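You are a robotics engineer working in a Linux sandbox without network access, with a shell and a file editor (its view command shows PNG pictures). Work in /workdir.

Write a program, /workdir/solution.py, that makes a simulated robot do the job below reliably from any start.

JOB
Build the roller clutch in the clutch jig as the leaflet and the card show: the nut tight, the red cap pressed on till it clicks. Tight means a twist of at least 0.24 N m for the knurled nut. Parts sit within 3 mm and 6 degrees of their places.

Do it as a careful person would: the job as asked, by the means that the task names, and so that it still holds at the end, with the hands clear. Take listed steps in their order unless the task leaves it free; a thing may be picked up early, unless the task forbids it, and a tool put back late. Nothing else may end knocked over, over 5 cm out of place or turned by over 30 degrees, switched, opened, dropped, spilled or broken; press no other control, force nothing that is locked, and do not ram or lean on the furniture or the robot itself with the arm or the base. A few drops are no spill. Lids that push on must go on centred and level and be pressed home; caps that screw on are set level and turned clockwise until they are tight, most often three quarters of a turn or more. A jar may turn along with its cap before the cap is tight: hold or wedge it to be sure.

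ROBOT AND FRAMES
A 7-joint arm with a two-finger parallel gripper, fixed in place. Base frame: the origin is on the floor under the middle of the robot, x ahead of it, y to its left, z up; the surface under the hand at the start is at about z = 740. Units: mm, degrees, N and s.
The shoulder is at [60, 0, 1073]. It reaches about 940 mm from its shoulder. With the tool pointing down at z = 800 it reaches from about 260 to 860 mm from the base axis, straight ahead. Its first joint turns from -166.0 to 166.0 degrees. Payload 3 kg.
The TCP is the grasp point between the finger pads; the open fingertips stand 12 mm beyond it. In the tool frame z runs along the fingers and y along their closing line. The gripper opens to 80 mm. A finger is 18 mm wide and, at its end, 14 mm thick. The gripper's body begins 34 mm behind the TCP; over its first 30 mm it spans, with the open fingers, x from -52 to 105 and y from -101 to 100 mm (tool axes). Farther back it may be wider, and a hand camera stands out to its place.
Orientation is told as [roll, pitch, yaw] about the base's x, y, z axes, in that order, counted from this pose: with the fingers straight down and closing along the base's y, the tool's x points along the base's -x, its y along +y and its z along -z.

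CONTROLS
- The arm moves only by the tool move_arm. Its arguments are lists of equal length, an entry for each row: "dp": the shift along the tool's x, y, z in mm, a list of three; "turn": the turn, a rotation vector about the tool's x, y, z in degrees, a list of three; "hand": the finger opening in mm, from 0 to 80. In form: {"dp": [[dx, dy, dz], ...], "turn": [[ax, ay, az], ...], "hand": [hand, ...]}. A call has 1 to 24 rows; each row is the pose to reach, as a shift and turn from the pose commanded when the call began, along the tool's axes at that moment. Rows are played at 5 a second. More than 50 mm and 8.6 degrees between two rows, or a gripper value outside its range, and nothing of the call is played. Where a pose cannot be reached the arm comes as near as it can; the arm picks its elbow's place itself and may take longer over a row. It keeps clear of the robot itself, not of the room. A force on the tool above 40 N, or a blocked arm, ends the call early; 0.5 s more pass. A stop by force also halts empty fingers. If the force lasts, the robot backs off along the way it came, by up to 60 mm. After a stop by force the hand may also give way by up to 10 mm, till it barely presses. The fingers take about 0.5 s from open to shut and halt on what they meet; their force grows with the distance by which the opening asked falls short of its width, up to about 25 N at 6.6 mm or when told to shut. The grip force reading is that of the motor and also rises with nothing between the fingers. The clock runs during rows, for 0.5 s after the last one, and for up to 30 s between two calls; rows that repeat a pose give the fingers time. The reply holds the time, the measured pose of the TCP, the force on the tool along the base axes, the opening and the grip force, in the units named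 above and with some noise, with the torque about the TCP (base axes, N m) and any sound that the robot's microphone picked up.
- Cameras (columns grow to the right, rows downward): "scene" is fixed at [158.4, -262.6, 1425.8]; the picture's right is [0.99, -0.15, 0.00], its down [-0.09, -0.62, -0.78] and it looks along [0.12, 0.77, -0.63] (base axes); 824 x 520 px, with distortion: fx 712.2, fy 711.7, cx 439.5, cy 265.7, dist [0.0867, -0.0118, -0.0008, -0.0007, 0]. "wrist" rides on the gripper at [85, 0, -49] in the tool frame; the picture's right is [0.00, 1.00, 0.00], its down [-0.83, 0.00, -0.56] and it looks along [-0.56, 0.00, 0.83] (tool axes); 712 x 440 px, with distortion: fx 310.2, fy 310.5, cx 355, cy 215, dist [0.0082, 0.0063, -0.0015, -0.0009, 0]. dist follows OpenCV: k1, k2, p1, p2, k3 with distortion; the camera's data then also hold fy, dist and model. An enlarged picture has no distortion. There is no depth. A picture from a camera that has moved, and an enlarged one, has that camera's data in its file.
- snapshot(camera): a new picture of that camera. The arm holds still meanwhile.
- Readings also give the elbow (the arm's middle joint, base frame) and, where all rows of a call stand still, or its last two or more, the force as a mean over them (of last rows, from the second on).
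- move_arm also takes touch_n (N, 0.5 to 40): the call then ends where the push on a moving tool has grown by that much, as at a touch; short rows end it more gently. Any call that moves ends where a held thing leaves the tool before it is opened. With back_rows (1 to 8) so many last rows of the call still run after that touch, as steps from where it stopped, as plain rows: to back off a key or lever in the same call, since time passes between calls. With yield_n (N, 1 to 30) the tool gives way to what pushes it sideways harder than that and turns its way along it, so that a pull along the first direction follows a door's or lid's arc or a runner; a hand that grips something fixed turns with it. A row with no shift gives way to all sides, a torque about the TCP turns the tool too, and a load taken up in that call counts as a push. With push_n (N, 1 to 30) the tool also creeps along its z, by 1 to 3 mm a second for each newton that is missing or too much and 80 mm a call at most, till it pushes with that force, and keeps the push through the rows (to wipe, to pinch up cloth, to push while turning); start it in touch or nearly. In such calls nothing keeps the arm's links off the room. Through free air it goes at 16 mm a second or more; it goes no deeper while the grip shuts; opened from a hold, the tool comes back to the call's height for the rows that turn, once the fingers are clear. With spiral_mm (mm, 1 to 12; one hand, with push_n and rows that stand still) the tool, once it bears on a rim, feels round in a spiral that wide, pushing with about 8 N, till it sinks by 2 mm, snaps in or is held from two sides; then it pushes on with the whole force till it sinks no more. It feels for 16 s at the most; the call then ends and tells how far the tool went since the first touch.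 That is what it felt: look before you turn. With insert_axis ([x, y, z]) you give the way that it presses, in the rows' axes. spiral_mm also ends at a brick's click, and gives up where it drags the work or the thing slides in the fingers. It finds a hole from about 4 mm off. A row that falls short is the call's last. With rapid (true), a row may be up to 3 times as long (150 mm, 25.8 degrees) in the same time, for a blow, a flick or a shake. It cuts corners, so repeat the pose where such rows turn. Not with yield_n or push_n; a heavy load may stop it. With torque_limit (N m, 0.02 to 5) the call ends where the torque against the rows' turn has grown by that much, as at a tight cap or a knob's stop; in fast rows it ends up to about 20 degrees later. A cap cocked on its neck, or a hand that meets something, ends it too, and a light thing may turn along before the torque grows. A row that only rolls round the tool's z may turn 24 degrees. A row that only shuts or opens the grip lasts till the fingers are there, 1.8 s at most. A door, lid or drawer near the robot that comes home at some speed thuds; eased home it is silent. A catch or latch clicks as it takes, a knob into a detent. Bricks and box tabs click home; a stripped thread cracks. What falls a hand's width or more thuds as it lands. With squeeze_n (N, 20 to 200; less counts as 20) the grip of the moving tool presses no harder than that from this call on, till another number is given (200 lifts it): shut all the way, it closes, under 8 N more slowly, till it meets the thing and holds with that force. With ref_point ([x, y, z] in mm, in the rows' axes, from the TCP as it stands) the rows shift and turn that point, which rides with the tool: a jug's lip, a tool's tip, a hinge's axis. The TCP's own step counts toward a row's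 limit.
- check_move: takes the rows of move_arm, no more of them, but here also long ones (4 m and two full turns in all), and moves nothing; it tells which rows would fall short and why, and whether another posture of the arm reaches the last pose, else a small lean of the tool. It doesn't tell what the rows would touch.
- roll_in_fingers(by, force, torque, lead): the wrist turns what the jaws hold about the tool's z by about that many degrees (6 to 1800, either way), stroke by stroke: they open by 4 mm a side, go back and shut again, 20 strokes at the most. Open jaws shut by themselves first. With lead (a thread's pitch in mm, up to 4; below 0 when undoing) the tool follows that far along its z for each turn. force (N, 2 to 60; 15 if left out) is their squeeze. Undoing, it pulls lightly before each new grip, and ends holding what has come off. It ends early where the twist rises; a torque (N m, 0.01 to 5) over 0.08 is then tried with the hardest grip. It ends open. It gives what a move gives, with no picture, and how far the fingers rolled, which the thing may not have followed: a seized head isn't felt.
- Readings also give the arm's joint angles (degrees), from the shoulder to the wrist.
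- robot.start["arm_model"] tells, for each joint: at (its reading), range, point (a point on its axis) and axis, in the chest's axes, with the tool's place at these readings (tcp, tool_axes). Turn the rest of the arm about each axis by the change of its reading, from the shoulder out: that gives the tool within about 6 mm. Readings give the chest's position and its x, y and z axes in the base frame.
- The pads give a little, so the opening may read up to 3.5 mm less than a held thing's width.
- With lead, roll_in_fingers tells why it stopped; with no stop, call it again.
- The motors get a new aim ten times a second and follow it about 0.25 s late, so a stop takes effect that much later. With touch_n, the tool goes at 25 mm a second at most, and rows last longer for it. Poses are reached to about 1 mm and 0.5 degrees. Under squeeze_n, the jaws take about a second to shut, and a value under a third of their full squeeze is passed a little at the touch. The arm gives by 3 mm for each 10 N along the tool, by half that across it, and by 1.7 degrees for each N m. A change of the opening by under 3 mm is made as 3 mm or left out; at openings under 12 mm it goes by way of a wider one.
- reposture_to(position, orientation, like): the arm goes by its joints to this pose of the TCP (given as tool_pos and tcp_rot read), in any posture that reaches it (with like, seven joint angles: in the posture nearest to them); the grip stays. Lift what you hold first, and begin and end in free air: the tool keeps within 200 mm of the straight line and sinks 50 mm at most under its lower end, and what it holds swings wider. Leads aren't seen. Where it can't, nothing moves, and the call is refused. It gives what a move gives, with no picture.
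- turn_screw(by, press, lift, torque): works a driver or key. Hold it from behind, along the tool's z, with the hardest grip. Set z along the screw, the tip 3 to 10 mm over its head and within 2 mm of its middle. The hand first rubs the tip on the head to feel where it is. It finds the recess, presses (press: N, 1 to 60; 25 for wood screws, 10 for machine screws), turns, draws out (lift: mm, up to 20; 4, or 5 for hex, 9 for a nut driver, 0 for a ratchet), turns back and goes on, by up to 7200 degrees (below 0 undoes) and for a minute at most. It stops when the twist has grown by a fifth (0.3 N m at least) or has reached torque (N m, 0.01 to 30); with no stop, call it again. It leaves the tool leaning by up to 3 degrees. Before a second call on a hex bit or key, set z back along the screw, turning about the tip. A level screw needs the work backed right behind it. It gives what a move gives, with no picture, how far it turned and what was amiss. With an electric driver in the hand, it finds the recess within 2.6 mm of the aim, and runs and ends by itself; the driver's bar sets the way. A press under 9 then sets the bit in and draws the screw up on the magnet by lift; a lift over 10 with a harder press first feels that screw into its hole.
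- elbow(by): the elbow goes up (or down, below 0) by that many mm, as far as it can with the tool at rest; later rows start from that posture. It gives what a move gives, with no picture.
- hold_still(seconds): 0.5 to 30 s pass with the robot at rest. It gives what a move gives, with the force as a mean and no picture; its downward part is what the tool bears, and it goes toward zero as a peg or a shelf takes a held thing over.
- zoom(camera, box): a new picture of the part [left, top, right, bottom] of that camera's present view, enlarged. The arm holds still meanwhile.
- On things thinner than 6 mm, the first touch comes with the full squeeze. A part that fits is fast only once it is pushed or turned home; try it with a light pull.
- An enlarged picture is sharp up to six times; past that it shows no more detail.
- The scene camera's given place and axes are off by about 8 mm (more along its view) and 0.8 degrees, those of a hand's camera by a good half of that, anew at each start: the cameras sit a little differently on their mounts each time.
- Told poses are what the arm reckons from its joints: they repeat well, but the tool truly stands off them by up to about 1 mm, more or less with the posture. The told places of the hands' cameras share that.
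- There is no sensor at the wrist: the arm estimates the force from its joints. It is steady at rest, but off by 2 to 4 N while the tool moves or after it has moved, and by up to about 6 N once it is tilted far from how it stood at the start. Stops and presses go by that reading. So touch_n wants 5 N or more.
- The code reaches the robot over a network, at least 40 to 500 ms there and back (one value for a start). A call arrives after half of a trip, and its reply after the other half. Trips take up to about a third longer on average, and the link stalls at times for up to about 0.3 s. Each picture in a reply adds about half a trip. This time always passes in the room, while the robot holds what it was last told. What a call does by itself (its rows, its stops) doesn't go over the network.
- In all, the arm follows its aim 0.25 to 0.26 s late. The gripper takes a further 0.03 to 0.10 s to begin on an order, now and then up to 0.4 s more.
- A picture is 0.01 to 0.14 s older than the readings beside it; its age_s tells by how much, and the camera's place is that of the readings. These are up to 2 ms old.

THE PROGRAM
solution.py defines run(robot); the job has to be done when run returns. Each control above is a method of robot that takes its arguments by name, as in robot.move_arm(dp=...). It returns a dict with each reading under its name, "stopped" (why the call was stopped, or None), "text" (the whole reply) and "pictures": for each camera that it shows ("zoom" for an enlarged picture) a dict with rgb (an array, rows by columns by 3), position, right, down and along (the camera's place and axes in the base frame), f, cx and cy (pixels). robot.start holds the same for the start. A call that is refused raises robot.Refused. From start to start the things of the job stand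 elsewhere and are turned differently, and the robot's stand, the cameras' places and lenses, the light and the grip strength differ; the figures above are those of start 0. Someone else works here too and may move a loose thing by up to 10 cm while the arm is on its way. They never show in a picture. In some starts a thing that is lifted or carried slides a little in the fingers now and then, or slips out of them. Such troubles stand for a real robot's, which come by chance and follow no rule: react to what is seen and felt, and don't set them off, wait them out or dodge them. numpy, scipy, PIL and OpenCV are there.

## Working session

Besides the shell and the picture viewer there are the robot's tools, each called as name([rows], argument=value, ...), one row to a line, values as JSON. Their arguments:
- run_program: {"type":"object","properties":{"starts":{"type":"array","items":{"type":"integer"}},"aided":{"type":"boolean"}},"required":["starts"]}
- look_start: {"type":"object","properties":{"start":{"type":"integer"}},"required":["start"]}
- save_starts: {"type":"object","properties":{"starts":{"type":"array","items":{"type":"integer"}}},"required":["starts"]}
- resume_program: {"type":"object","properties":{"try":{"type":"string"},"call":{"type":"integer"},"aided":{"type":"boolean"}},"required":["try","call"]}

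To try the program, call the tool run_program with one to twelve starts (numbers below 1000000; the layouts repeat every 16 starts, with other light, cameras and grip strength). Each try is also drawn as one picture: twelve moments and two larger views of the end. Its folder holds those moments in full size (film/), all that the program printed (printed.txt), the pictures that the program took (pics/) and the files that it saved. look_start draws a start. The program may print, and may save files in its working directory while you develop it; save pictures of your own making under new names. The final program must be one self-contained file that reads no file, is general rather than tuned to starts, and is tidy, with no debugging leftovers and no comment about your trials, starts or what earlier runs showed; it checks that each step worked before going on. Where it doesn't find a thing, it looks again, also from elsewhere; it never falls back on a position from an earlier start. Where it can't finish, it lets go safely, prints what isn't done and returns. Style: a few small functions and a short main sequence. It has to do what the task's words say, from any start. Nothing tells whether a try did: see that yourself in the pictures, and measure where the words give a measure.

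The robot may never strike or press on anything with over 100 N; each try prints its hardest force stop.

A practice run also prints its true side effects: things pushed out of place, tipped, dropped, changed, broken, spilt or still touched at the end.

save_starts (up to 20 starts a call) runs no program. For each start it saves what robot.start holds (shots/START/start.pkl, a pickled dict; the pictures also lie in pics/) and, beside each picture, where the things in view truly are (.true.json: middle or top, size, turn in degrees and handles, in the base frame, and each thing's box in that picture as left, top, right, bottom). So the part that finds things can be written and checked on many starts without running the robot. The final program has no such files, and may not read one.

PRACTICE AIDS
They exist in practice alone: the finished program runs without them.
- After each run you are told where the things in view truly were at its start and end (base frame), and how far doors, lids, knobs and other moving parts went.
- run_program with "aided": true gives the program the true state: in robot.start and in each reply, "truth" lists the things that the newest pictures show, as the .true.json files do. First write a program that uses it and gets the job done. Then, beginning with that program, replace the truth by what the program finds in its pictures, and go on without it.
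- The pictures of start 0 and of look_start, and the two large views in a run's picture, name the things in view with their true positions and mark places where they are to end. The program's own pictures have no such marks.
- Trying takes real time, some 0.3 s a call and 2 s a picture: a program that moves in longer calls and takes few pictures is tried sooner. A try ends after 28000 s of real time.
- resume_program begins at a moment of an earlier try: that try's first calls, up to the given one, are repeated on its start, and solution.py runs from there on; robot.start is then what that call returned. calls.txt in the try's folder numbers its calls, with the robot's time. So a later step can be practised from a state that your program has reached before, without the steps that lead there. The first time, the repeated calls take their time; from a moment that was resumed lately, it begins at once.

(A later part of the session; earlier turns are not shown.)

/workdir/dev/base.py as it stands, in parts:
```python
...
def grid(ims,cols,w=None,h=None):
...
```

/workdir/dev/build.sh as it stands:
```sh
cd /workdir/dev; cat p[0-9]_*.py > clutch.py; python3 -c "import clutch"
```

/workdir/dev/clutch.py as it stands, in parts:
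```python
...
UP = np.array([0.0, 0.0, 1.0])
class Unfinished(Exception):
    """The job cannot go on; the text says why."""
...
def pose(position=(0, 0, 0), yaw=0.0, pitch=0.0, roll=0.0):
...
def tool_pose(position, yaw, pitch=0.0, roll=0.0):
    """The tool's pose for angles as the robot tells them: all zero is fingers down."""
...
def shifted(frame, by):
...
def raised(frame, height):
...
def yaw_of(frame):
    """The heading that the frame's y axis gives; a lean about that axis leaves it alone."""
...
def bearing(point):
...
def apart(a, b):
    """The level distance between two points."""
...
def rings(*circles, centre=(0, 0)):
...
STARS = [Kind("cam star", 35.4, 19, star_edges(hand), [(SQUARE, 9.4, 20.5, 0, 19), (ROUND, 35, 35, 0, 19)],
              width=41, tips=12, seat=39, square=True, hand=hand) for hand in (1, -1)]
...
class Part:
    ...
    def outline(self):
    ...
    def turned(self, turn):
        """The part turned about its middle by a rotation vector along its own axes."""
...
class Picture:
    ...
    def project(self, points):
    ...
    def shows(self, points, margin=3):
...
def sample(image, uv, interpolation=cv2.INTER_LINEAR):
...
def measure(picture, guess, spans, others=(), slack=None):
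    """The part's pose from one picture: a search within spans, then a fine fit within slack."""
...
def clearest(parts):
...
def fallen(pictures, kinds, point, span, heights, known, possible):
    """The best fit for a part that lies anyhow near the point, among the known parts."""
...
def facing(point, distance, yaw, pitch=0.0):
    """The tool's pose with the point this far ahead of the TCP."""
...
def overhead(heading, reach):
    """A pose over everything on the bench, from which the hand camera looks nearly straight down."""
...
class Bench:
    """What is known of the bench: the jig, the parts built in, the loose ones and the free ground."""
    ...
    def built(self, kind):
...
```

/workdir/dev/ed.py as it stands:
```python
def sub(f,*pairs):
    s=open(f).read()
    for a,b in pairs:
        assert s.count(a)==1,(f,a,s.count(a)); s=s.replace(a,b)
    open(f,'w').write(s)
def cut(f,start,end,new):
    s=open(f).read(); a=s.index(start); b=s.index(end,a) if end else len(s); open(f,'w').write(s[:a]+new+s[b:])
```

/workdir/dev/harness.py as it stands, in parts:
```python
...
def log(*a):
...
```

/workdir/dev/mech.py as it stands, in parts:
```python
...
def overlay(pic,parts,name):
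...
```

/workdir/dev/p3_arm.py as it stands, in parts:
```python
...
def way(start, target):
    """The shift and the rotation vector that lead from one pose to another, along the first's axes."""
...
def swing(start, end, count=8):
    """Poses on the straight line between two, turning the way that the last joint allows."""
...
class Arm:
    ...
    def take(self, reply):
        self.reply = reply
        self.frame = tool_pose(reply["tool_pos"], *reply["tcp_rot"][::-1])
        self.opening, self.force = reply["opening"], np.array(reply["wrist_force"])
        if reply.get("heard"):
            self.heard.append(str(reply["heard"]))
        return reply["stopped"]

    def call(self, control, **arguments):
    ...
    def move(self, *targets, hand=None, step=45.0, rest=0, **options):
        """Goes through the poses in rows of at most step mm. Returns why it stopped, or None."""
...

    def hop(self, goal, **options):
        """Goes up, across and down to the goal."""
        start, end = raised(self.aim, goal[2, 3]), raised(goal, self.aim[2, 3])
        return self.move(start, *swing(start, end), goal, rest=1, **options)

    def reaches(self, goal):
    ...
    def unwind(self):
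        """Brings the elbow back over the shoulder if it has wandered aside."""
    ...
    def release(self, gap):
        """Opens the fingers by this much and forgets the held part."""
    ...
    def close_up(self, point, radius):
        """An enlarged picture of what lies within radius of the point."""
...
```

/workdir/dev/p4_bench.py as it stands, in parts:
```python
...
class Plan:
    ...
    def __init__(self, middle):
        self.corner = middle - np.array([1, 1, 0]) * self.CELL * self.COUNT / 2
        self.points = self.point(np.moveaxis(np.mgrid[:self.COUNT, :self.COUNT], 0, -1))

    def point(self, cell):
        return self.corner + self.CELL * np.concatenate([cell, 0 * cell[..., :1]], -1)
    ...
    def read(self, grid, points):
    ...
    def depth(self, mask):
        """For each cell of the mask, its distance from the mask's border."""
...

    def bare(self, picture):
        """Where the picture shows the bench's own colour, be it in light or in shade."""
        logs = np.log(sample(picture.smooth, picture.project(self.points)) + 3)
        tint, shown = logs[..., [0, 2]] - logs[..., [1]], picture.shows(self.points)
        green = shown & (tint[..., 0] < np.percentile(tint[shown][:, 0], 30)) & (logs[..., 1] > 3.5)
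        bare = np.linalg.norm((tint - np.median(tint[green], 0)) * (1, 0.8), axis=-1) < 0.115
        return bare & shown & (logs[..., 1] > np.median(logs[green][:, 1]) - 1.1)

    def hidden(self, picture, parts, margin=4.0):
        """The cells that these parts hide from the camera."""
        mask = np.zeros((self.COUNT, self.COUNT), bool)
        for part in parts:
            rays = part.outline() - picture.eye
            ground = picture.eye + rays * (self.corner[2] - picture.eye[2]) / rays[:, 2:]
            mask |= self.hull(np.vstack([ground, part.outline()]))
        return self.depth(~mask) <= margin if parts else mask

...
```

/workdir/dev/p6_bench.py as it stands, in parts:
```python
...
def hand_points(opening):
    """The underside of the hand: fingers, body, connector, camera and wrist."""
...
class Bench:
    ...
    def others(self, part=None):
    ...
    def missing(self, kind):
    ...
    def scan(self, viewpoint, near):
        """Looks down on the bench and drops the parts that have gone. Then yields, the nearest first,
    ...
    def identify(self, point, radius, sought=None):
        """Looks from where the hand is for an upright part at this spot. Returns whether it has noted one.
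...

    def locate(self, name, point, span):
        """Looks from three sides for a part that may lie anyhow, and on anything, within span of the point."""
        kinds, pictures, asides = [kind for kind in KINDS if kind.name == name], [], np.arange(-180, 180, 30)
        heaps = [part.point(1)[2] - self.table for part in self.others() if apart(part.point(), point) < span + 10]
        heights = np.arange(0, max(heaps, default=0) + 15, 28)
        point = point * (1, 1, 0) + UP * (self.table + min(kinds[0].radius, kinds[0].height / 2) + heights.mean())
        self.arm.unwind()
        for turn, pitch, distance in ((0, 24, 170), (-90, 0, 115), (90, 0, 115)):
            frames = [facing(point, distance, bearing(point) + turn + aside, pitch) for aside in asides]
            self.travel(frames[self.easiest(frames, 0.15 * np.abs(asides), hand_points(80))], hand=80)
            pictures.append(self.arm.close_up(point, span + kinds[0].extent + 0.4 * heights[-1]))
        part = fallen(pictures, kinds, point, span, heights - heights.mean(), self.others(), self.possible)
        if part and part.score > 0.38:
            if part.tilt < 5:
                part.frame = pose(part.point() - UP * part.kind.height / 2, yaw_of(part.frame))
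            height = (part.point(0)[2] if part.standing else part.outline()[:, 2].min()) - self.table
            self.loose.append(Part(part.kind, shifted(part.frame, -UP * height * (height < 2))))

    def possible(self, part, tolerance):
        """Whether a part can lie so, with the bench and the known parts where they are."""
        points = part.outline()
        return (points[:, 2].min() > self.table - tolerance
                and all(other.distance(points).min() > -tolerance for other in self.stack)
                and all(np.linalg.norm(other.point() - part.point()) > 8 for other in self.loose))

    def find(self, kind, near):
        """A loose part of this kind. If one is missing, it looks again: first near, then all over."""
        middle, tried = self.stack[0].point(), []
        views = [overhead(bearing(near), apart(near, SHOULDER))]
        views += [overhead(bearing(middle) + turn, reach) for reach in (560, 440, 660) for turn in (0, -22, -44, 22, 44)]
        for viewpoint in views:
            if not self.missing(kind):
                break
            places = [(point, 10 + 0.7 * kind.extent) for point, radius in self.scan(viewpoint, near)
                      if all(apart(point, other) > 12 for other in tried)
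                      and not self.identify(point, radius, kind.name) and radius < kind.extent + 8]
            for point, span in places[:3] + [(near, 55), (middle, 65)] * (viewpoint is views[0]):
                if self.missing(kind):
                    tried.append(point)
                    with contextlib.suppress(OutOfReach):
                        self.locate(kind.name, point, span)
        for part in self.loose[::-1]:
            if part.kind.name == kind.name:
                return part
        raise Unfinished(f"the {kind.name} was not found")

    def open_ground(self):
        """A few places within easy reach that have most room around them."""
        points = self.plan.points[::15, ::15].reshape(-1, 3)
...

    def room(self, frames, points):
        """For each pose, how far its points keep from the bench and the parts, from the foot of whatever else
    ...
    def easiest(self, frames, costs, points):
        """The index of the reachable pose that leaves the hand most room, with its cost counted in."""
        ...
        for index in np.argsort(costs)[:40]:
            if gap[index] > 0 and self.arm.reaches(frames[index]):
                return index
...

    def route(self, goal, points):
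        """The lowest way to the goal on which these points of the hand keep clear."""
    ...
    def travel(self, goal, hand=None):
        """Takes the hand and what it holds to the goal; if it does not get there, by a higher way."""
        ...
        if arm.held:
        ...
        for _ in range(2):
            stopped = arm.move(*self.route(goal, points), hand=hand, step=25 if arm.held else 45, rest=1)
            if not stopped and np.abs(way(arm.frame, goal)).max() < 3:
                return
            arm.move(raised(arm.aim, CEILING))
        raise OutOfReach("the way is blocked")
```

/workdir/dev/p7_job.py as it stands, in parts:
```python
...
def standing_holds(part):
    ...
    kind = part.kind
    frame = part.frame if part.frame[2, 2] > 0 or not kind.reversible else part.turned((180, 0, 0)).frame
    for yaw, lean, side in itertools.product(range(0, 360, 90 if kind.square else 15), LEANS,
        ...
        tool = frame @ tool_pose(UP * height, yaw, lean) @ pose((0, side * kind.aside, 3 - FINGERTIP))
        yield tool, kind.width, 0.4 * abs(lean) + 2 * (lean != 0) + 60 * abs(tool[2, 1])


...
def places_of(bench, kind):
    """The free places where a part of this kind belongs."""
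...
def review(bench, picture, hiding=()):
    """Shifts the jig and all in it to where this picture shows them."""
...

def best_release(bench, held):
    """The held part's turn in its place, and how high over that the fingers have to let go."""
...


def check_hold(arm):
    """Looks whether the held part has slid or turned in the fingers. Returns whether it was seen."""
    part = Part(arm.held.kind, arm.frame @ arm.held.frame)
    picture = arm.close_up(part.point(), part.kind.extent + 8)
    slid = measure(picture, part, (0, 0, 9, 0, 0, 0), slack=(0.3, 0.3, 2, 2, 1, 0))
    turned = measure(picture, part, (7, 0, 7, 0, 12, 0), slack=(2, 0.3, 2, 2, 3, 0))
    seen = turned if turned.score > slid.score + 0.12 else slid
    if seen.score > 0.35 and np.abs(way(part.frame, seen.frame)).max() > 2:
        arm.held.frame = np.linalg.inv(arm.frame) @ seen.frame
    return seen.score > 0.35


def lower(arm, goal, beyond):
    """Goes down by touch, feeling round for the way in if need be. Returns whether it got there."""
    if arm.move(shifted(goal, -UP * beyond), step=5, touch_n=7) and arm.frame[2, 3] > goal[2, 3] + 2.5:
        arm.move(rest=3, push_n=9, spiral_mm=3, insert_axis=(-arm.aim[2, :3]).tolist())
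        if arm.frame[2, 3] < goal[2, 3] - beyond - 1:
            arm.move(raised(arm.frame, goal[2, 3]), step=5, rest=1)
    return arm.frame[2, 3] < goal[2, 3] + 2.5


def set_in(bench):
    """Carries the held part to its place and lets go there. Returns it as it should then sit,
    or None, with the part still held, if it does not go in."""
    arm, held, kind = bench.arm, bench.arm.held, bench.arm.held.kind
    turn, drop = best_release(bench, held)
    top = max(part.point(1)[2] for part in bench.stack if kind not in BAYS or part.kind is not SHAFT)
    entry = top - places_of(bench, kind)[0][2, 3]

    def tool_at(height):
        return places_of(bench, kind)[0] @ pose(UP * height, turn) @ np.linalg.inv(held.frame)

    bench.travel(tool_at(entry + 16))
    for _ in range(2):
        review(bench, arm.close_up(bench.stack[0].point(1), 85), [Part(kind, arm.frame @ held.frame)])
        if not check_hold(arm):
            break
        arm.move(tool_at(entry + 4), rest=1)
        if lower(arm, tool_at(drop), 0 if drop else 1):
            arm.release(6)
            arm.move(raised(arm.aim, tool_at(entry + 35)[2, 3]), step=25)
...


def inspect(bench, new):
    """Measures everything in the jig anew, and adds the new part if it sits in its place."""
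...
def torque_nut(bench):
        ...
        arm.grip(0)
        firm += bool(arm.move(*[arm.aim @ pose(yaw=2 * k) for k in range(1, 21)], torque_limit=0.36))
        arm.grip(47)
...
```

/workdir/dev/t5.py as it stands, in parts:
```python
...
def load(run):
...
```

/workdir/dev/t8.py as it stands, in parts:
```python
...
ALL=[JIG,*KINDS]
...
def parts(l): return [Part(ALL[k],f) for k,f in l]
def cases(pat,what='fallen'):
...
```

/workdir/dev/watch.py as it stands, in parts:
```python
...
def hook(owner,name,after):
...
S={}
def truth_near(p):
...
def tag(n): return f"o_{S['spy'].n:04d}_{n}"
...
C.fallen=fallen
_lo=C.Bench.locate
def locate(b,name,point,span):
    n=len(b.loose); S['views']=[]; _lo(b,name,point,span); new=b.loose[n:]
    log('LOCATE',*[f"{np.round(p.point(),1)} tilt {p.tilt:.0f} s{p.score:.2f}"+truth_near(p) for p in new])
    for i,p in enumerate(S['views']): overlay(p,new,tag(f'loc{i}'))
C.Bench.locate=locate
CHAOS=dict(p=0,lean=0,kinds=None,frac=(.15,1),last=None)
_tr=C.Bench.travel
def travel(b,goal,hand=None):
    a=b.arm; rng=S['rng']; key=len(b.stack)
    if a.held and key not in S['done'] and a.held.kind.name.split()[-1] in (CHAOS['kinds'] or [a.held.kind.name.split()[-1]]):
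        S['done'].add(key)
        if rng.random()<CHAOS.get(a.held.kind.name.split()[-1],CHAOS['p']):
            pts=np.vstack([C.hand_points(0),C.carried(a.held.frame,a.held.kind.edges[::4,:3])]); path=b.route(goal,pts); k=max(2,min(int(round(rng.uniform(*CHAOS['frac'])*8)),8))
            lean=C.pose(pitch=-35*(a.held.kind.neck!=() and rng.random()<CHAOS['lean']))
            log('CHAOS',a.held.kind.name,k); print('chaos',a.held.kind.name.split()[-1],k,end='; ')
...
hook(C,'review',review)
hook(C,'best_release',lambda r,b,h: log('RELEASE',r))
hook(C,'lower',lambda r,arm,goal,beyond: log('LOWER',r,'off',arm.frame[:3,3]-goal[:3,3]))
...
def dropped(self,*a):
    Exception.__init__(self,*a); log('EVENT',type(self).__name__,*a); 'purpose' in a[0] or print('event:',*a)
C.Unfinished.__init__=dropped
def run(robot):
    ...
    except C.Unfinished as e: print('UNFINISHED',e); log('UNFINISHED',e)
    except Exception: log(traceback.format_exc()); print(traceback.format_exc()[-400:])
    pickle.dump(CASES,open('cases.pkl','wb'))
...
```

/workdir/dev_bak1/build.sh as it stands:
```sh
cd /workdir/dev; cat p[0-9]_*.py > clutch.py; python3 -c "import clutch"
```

View /workdir/pics/a.png

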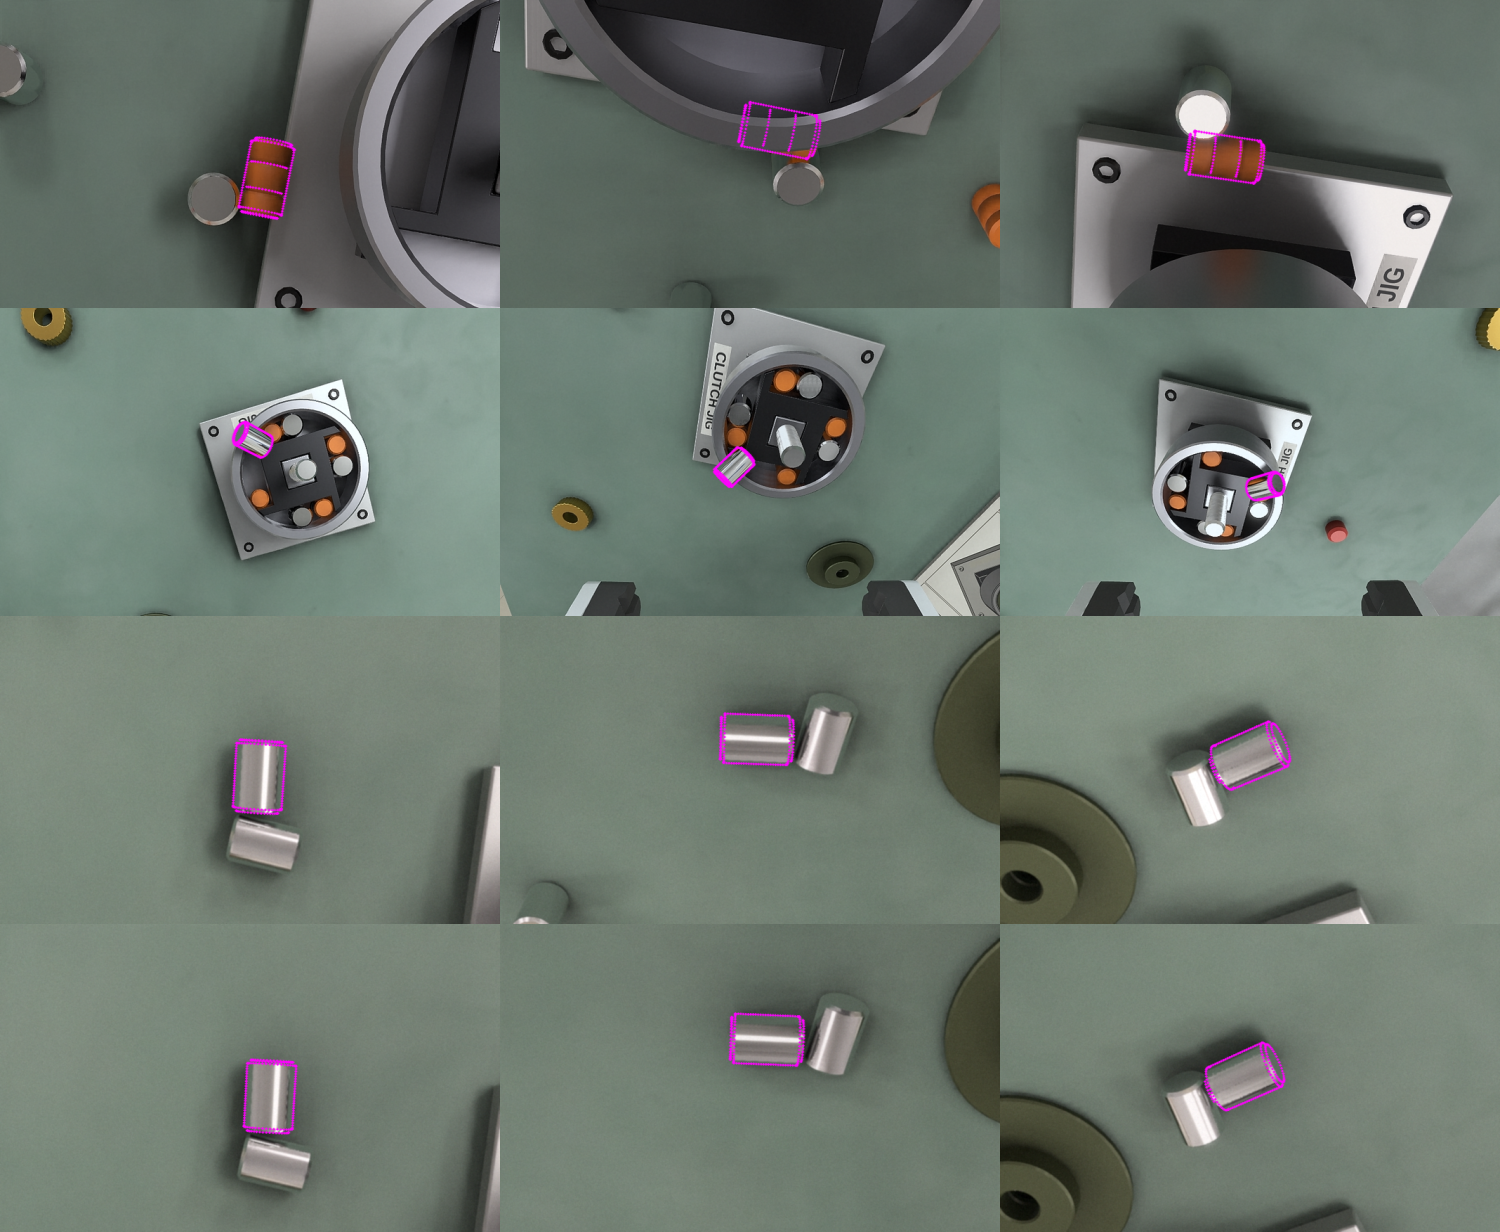

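```bash
cd /workdir/dev; python3 - <<'E'
from ed import *
sub('p3_arm.py',
 ('''        return reply["stopped"]
''','''        return reply["stopped"] or ("out of reach" if "out of reach" in reply["text"] else None)
'''),
 ('''    def hop(self, goal, **options):
        """Goes up, across and down to the goal."""
        start, end = raised(self.aim, goal[2, 3]), raised(goal, self.aim[2, 3])
        return self.move(start, *swing(start, end), goal, rest=1, **options)
''','''    def rise(self, height, **options):
        """Goes straight up to this height; where the arm cannot, it draws in and rises over everything."""
        if height > self.aim[2, 3] + 1 and self.move(raised(self.aim, height), **options):
            place = self.aim[:3, 3]
            self.move(tool_pose(overhead(bearing(place), apart(place, SHOULDER))[:3, 3], yaw_of(self.aim)))

    def hop(self, goal, **options):
        """Goes up, across and down to the goal."""
        self.rise(goal[2, 3], **options)
        return self.move(*swing(self.aim, raised(goal, self.aim[2, 3])), goal, rest=1, **options)
'''))
cut('p4_bench.py','    def bare(','    def hidden(','''    def bare(self, picture):
        """Where the picture shows the bench, in light or in shade. Its colour is taken from the first picture."""
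        logs = np.log(sample(picture.smooth, picture.project(self.points)) + 3)
        tint, shown = logs[..., [0, 2]] - logs[..., [1]], picture.shows(self.points)
        if self.tint is None:
            green = shown & (tint[..., 0] < np.percentile(tint[shown][:, 0], 30)) & (logs[..., 1] > 3.5)
            self.tint, self.light = np.median(tint[green], 0), np.median(logs[green][:, 1])
        return shown & (np.linalg.norm((tint - self.tint) * (1, 0.8), axis=-1) < 0.115) & (logs[..., 1] > self.light - 1.1)

''')
sub('p4_bench.py',("self.COUNT], 0, -1))\n","self.COUNT], 0, -1))\n        self.tint = self.light = None\n"))
cut('p6_bench.py','    def locate(','    def possible(','''    def look_round(self, name, point, span, heights=(0,)):
        """Looks from three sides for a part within span of the point, at these heights over it."""
        kinds, pictures, asides = [kind for kind in KINDS if kind.name == name], [], np.arange(-180, 180, 30)
        self.arm.unwind()
        for turn, pitch, distance in ((0, 24, 170), (-90, 0, 115), (90, 0, 115)):
            frames = [facing(point, distance, bearing(point) + turn + aside, pitch) for aside in asides]
            self.travel(frames[self.easiest(frames, 0.15 * np.abs(asides), hand_points(80))], hand=80)
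            pictures.append(self.arm.close_up(point, span + kinds[0].extent + 0.8 * max(heights)))
        return fallen(pictures, kinds, point, span, heights, self.others(), self.possible)

    def locate(self, kind, point, span):
        """The best fit for a part that may lie anyhow, and on anything, within span of the point."""
        heaps = [part.point(1)[2] - self.table for part in self.others() if apart(part.point(), point) < span + 10]
        heights = np.arange(0, max(heaps, default=0) + 15, 28)
        point = point * (1, 1, 0) + UP * (self.table + min(kind.radius, kind.height / 2) + heights.mean())
        part = self.look_round(kind.name, point, span, heights - heights.mean())
        if part and 0.18 < part.score < 0.6 and span > 2 * kind.extent:
            part = self.look_round(kind.name, part.point(), 8)
        if not part:
            return None
        if part.tilt < 5:
            part.frame = pose(part.point() - UP * kind.height / 2, yaw_of(part.frame))
        height = (part.point(0)[2] if part.standing else part.outline()[:, 2].min()) - self.table
        return replace(part, frame=shifted(part.frame, -UP * height * (height < 2)))

''')
cut('p6_bench.py','    def find(','    def open_ground','''    def arrivals(self, kind, viewpoint, near):
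        """Scans the bench and notes the upright parts. Yields the spots on what was free ground before,
        where a part of this kind may have fallen."""
        for point, radius in self.scan(viewpoint, near):
            fresh = self.plan.read(self.plan.depth(self.free), point) > 3 + radius / 2
            if not self.identify(point, radius, kind.name if fresh else None) and fresh and radius < kind.extent + 8:
                yield point

    def find(self, kind, near):
        """A loose part of this kind. If one is missing, it looks again: first near, then all over."""
        middle = self.stack[0].point()
        views = [overhead(bearing(near), apart(near, SHOULDER))]
        views += [overhead(bearing(middle) + turn, reach) for reach in (560, 440) for turn in (0, -25, 25, -45)]
        for viewpoint in views:
            if not self.missing(kind):
                break
            places, fits = [(point, 10 + 0.7 * kind.extent) for point in self.arrivals(kind, viewpoint, near)], []
            for point, span in places[:3] + [(near, 55), (middle, 65)] * (viewpoint is views[0]):
                if self.missing(kind) and all(part.score < 0.45 for part in fits):
                    with contextlib.suppress(OutOfReach):
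                        fits += filter(None, [self.locate(kind, point, span)])
            if fits and clearest(fits).score > 0.27:
                self.loose.append(clearest(fits))
                break
        for part in self.loose[::-1]:
            if part.kind.name == kind.name:
                return part
        raise Unfinished(f"the {kind.name} was not found")

''')
sub('p6_bench.py',
 ("            if gap[index] > 0 and self.arm","            if gap[index] > 0 and face[index] > -5 and self.arm"),
 ('''            stopped = arm.move(*self.route(goal, points), hand=hand, step=25 if arm.held else 45, rest=1)
            if not stopped and np.abs(way(arm.frame, goal)).max() < 3:
                return
            arm.move(raised(arm.aim, CEILING))
''','''            arm.move(*self.route(goal, points), hand=hand, step=25 if arm.held else 45, rest=1)
            if np.abs(way(arm.frame, goal)).max() < 3:
                return
            arm.rise(CEILING)
'''))
cut('p7_job.py','def check_hold(','def inspect(','''def check_hold(arm):
    """Looks whether the held part has slid in the fingers, and allows for it."""
    part = Part(arm.held.kind, arm.frame @ arm.held.frame)
    picture = arm.close_up(part.point(), part.kind.extent + 8)
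    seen = measure(picture, part, (0, 0, 7, 0, 0, 0), slack=(0.3, 0.3, 2, 2, 1, 0))
    if seen.score > 0.4 and np.abs(way(part.frame, seen.frame)[2]) > 1.5:
        arm.held.frame = np.linalg.inv(arm.frame) @ shifted(part.frame, UP * (seen.point() - part.point()))


def feel_round(arm, goal):
    """Seeks the way in for a held part that has met a rim."""
    if arm.held.kind in STARS:
        # The arm's own spiral would push on until the fingers wedge in the drum.
        start, share = shifted(arm.frame, -2 * UP), np.linspace(0.2, 1, 37)
        for offset in np.array_split(1.7 * np.c_[share * np.cos(22 * share), share * np.sin(22 * share), 0 * share], 2):
            arm.move(*[shifted(start, by) for by in offset], shifted(start, 0 * UP))
            arm.move(goal, step=3, touch_n=5)
    else:
        arm.move(rest=3, push_n=9, spiral_mm=3, insert_axis=(-arm.aim[2, :3]).tolist())


def lower(arm, goal, beyond):
    """Goes down by touch, feeling round for the way in if need be. Returns whether it got there."""
    arm.move(shifted(goal, -UP * beyond), step=5, touch_n=7)
    if arm.frame[2, 3] < goal[2, 3] + 2.5:
        return True
    feel_round(arm, goal)
    if arm.frame[2, 3] < goal[2, 3] - beyond - 1:
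        arm.move(raised(arm.frame, goal[2, 3]), step=5, rest=1)
    return arm.frame[2, 3] < goal[2, 3] + 1.5


def set_in(bench):
    """Carries the held part to its place and lets go there. Returns it as it should then sit,
    or None, with the part still held, if it does not go in."""
    arm, held, kind = bench.arm, bench.arm.held, bench.arm.held.kind
    turn, drop = best_release(bench, held)
    top = max(part.point(1)[2] for part in bench.stack if kind not in BAYS or part.kind is not SHAFT)
    entry = top - places_of(bench, kind)[0][2, 3]

    def tool_at(height):
        return places_of(bench, kind)[0] @ pose(UP * height, turn) @ np.linalg.inv(held.frame)

    bench.travel(tool_at(entry + 16))
    review(bench, arm.close_up(bench.stack[0].point(1), 85), [Part(kind, arm.frame @ held.frame)])
    check_hold(arm)
    drop = clear_height(bench, tool_at(0), kind)
    arm.move(tool_at(entry + 5), rest=1)
    if lower(arm, tool_at(drop), 0 if drop else 1):
        arm.release(6)
    arm.move(raised(arm.aim, tool_at(entry + 35)[2, 3]), step=25)
    return None if arm.held else Part(kind, places_of(bench, kind)[0] @ pose(yaw=turn))


''')
cut('p7_job.py','def best_release(','def check_hold(','''def clear_height(bench, frame, kind):
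    """How far over this pose the fingers have room to let go of a part."""
    gaps = bench.room([shifted(frame, UP * height) for height in range(20)], hand_points(kind.width + 6))[0]
    return np.argmax(np.append(gaps > 0.6, True))


def best_turn(bench, held):
    """The held part's turn in its place that lets the hand come lowest and leaves it most room."""
    turns = range(0, 360, 90 if held.kind.square else 15)
    frames = [places_of(bench, held.kind)[0] @ pose(yaw=turn) @ np.linalg.inv(held.frame) for turn in turns]
    drops = np.array([clear_height(bench, frame, held.kind) for frame in frames])
    frames = [shifted(frame, UP * (drop + 10)) for frame, drop in zip(frames, drops)]
    return turns[bench.easiest(frames, 5.0 * drops, hand_points(held.kind.width + 6))]


''')
sub('p7_job.py',("    turn, drop = best_release(bench, held)\n","    turn = best_turn(bench, held)\n"),
 ("part.frame if part.frame[2, 2] > 0 or not kind.reversible else part.turned((180, 0, 0)).frame","part.turned((180, 0, 0)).frame if part.frame[2, 2] < 0 and (kind.reversible or kind.neck) else part.frame"),
 ("0.4 * abs(lean) + 2 * (lean != 0) + 60 * abs(tool[2, 1])","0.4 * abs(lean) + 2 * (lean != 0) + 60 * abs(tool[2, 1]) + 2 * lean * (part.tilt > 90)"),
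 ("        firm += bool(arm.move(*[arm.aim @ pose(yaw=2 * k) for k in range(1, 21)], torque_limit=0.36))",
  "        firm += \"torque\" in (arm.move(*[arm.aim @ pose(yaw=2 * k) for k in range(1, 21)], torque_limit=0.36) or \"\")"))
E
grep -n "stopped" ../runs/023_start6/log.txt | grep -i "roll_i" | cut -c1-600 | tail -2; grep -h "roll_i" ../runs/023_start6/log.txt | cut -c1-420 | tail -3
```

```text
  #330 t697.1 roll_i {'by': 360, 'force': 15, 'torque': 0.3, 'lead': 1.75} -> [443.1, 549.7, 827.2] [0.0, 0.1, -34.9] F [-1.4, 0.4, 0.8] Tz 0.1 op 48.5 0.0 j3 -7.6  {'mean force': [-1.37, 0.67, 0.79], 'fingers rolled': 360.0, 'strokes': 3}
  #333 t719.3 roll_i {'by': 360, 'force': 15, 'torque': 0.3, 'lead': 1.75} -> [442.8, 550.1, 828.1] [0.0, -0.1, 114.9] F [0.6, -0.5, 1.5] Tz 0.1 op 48.8 0.0 j3 21.5 the twist at the wrist rose to the torque asked for {'mean force': [0.79, -0.45, 1.49], 'fingers rolled': 18.0, 'strokes': 2}
WALL 1121 {'move_arm': 485, 'snapshot': 11, 'zoom': 197, 'check_move': 48, 'roll_in_fingers': 299}
```

```bash
cd /workdir/dev; python3 - <<'E'
from ed import *
cut('p7_job.py','def feel_round(','def set_in(','''def circle_in(arm, goal):
    """Seeks the way in under a light push that ends 2 mm deeper, so that the fingers cannot wedge in the drum."""
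    start = shifted(arm.frame, -2 * UP)
    for radius in (0.7, 1.3, 2.0):
        arm.move(*[shifted(start, offset) for offset in rings((radius, 0))[::2, :3]], start)
        arm.move(goal, step=3, touch_n=7)
        if arm.frame[2, 3] < goal[2, 3] + 1.5:
            return


def lower(arm, goal, beyond):
    """Goes down by touch, feeling round for the way in if need be. Returns whether it got there."""
    arm.move(shifted(goal, -UP * beyond), step=5, touch_n=7)
    if arm.frame[2, 3] < goal[2, 3] + 2.5:
        return True
    if arm.held.kind in STARS:
        circle_in(arm, goal)
    else:
        arm.move(rest=3, push_n=9, spiral_mm=3, insert_axis=(-arm.aim[2, :3]).tolist())
        arm.rise(goal[2, 3] - beyond, step=5)
    return arm.frame[2, 3] < goal[2, 3] + 1.5


''')
cut('watch.py','_lo=C.Bench.locate','CHAOS=dict','''_lo=C.Bench.locate
def locate(b,kind,point,span):
    S['views']=[]; r=_lo(b,kind,point,span); new=[r] if r else []
    log('LOCATE',*[f"{np.round(p.point(),1)} tilt {p.tilt:.0f} s{p.score:.2f}"+truth_near(p) for p in new])
    for i,p in enumerate(S['views']): overlay(p,new,tag(f'loc{i}'))
    return r
C.Bench.locate=locate
_lw=C.lower
def lower(arm,goal,beyond):
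    off=CHAOS.get('off',{}).pop(arm.held.kind.name.split()[-1],0)
    if off:
        a=S['rng'].uniform(0,6.3); d=off*np.array([np.cos(a),np.sin(a),0]); goal=C.shifted(goal,d); arm.move(C.shifted(arm.aim,d),rest=1); log('CHAOS off',d)
    return _lw(arm,goal,beyond)
C.lower=lower
''')
sub('watch.py',("hook(C,'best_release',lambda r,b,h: log('RELEASE',r))","hook(C,'best_turn',lambda r,b,h: log('RELEASE',r))"),
("'purpose' in a[0] or print('event:',*a)","'purpose' in a[0] or 'a place' in a[0] or print('event:',*a)"),
("print(traceback.format_exc()[-400:])","print(traceback.format_exc()[-150:])"))
E
sh build.sh; python3 -c "import clutch"; ls ../shots | head -30 | tr '\n' ' '; ls ../shots/0 ../shots/0/pics
```

```text
0 1 10 11 12 13 14 15 2 3 4 5 6 7 8 9 ../shots/0:
pics
start.pkl

../shots/0/pics:
000_scene.json
000_scene.png
000_scene.true.json
000_wrist.json
000_wrist.png
000_wrist.true.json
```

```bash
cd /workdir/dev; python3 - <<'E'
import json,cv2,numpy as np,base
ims=[]
for s in range(16):
    im=cv2.imread(f'../shots/{s}/pics/000_scene.png'); T=json.load(open(f'../shots/{s}/pics/000_scene.true.json')); T=T if isinstance(T,list) else T['things']
    row=[]
    for n in ('clutch card','cam star'):
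        t=[t for t in T if t['name']==n]
        if not t: row.append(np.zeros((190,190,3),np.uint8)); continue
        b=[v for k,v in t[0].items() if 'box' in k][0]; cx,cy=(b[0]+b[2])/2,(b[1]+b[3])/2; h=max(b[2]-b[0],b[3]-b[1])*(0.38 if 'card' in n else .62)
        c=cv2.resize(cv2.getRectSubPix(im,(int(2*h),int(2*h)),(cx,cy)),(190,190),interpolation=cv2.INTER_CUBIC)
        if 'star' in n: c=(255*(c/255.)**.55).astype(np.uint8)
        row.append(c)
    r=np.hstack(row); cv2.putText(r,str(s),(3,18),0,.6,(0,255,255),2); ims.append(r)
cv2.imwrite('../pics/a.png',base.grid(ims,4))
E
```

```text
(no output)
```

View /workdir/pics/a.png

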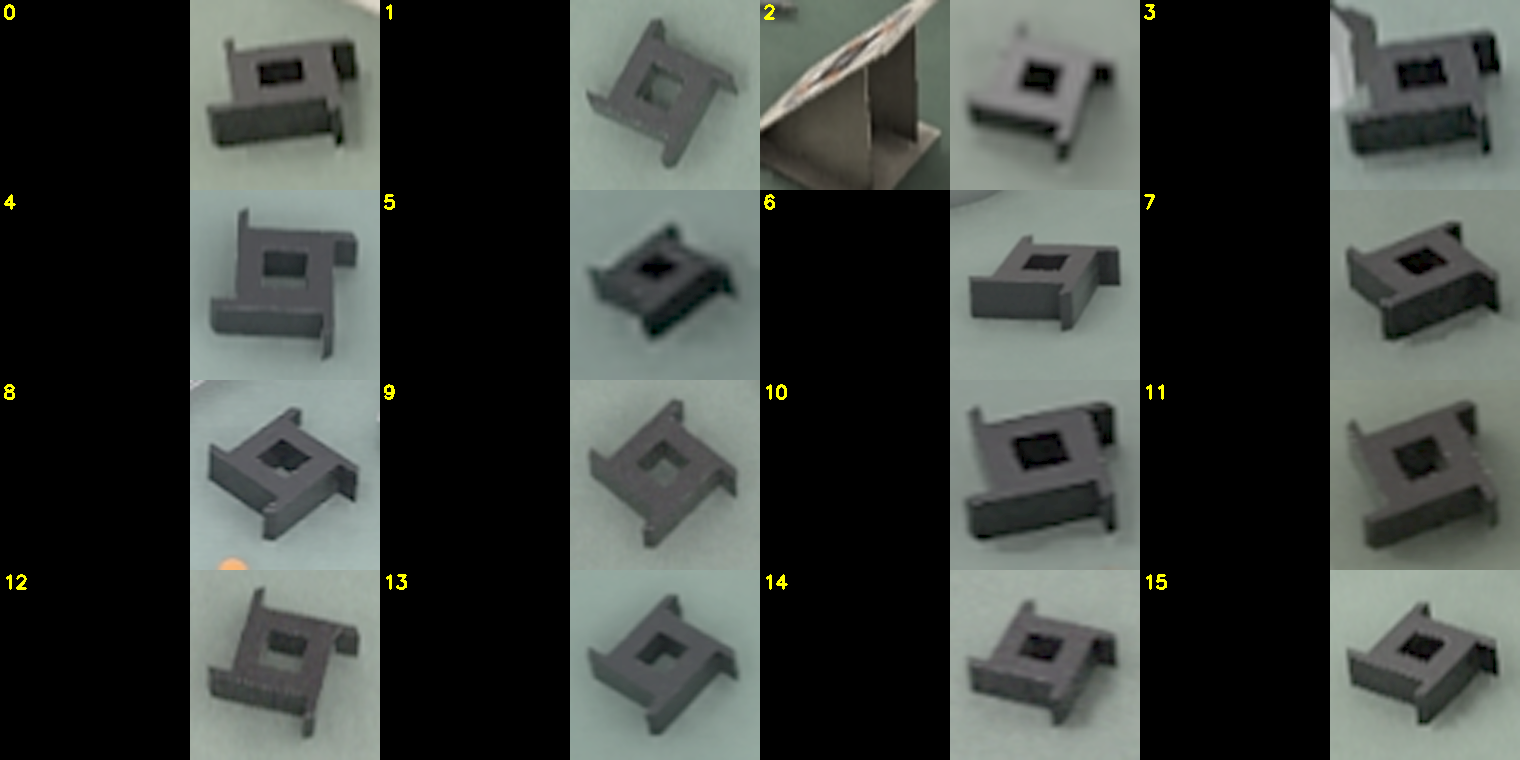

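```bash
cd /workdir/dev; python3 - <<'E'
from t8 import *
seen={}
for c in cases('02*','hand'):
    k=ALL[c['held'][0]]
    if k in STARS: seen[c['id'].split('#')[0]]=k.hand
print(seen)
E
cd ../runs; python3 - <<'E'
import cv2,glob,sys
sys.path.insert(0,'/workdir/dev'); import base
ims=[]
for r in ['020_start1','022_start2','020_start3','022_start4','023_start5','023_start6','023_start7','023_start8','023_start9','025_start10','025_start11','025_start12','025_start13','025_start14','025_start15','019_start0']:
    f=sorted(glob.glob(r+'/film/*'))
    im=cv2.imread(f[0]); im=cv2.resize(im,(390,int(390*im.shape[0]/im.shape[1])),interpolation=cv2.INTER_AREA); cv2.putText(im,r[4:],(3,18),0,.6,(0,0,255),2); ims.append(im)
print(cv2.imread(f[0]).shape)
cv2.imwrite('../pics/a.png',base.grid(ims,4))
E
```

```text
{'023s6': 1, '023s7': 1, '023s8': 1, '023s9': 1, '024s10': 1, '024s11': 1, '024s13': 1, '025s10': 1, '025s11': 1, '025s12': 1, '025s13': 1, '025s14': 1, '025s15': 1}
(400, 640, 3)
```

View /workdir/pics/a.png

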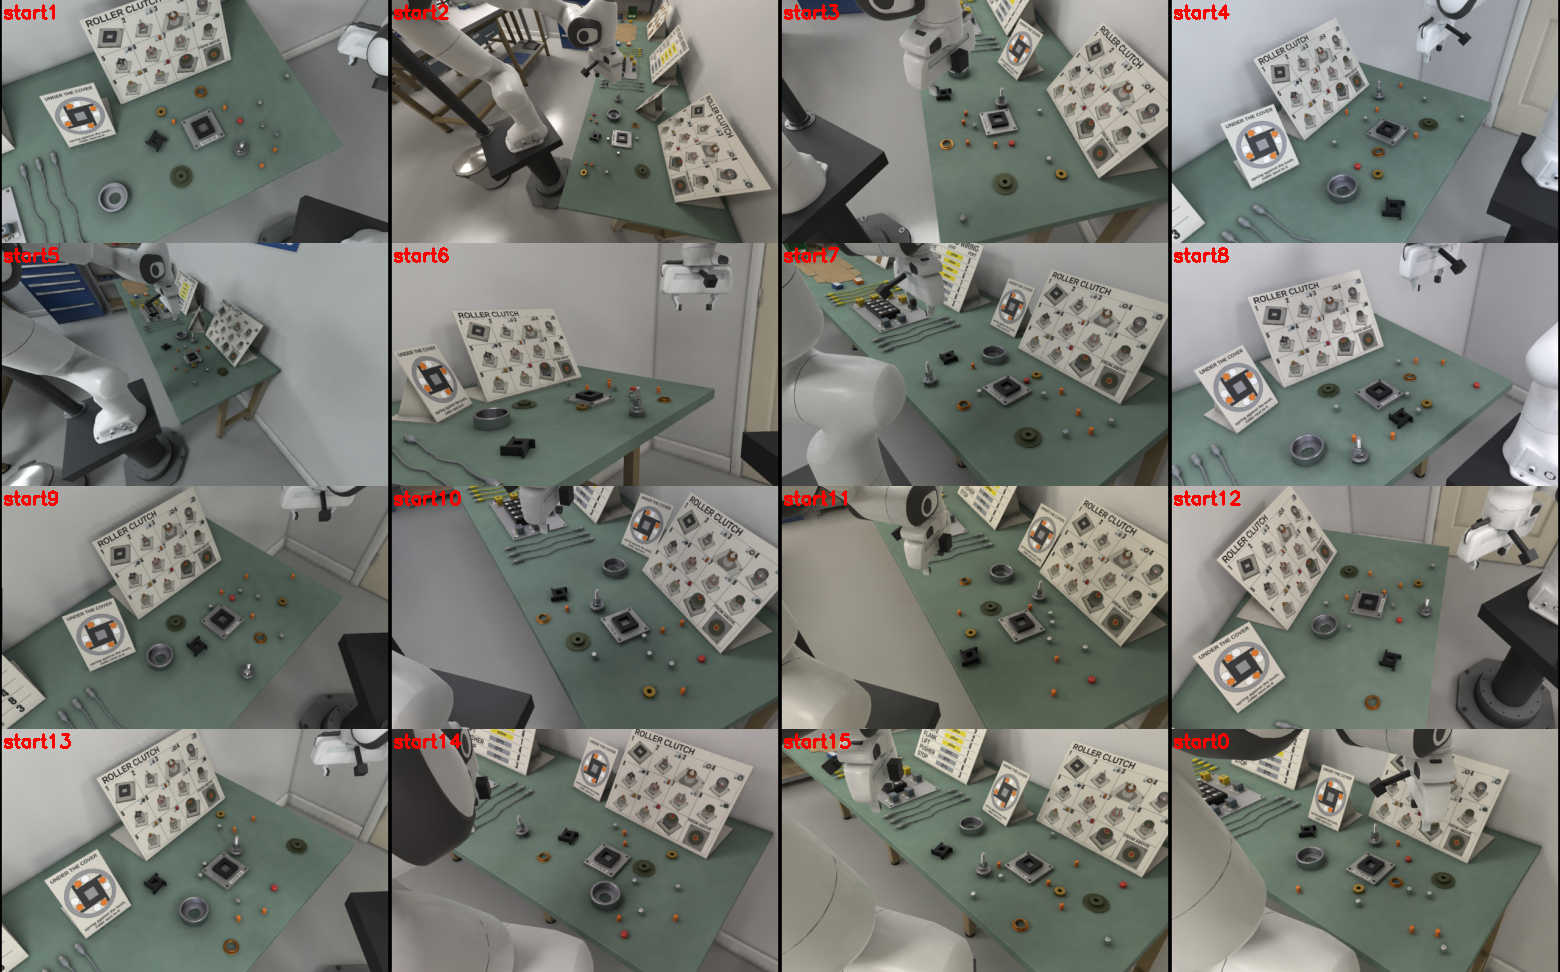

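```bash
cd /workdir/runs; python3 - <<'E'
import cv2,glob,numpy as np
ims=[]
for r,(x,y) in (('025_start12',(72,182)),('020_start1',(78,118)),('023_start8',(65,148))):
    im=cv2.imread(sorted(glob.glob(r+'/film/*'))[0]); k=640/390
    ims.append(cv2.resize(cv2.getRectSubPix(im,(140,140),(x*k,y*k)),(330,330),interpolation=cv2.INTER_CUBIC))
f=sorted(glob.glob('025_start15/o_*built.png'))[11]; im=cv2.imread(f); ims.append(cv2.resize(im,(int(330*im.shape[1]/im.shape[0]),330)))
cv2.imwrite('../pics/a.png',np.hstack(ims))
E
```

```text
(no output)
```

View /workdir/pics/a.png

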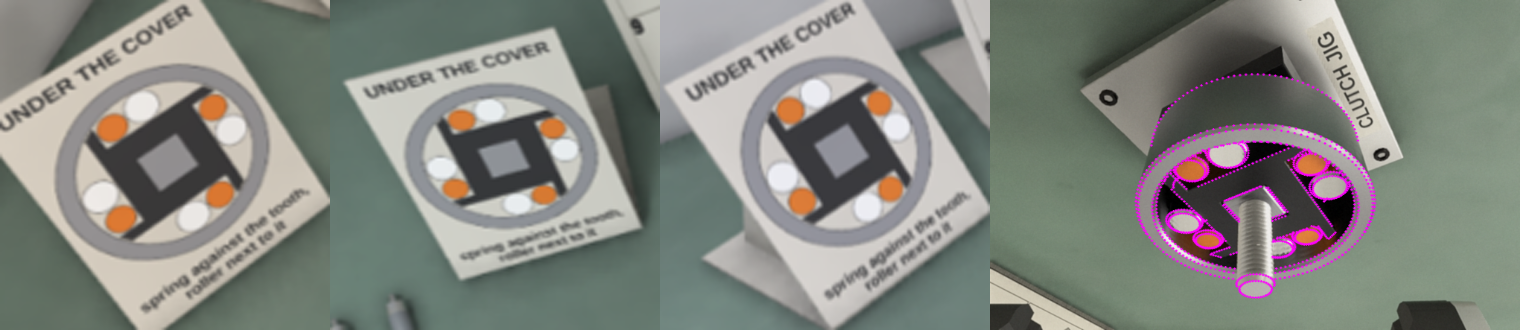

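```bash
cat > /workdir/solution.py <<'E'
import sys; sys.path.insert(0,'/workdir/dev')
from watch import run, CHAOS
CHAOS.update(p=0.0, shaft=0.3, spring=0.15, roller=0.2, cover=0.4, nut=0.3, cap=0.5, lean=0.5, calls=800, off=dict(star=1.2))
E
```

```text
(no output)
```

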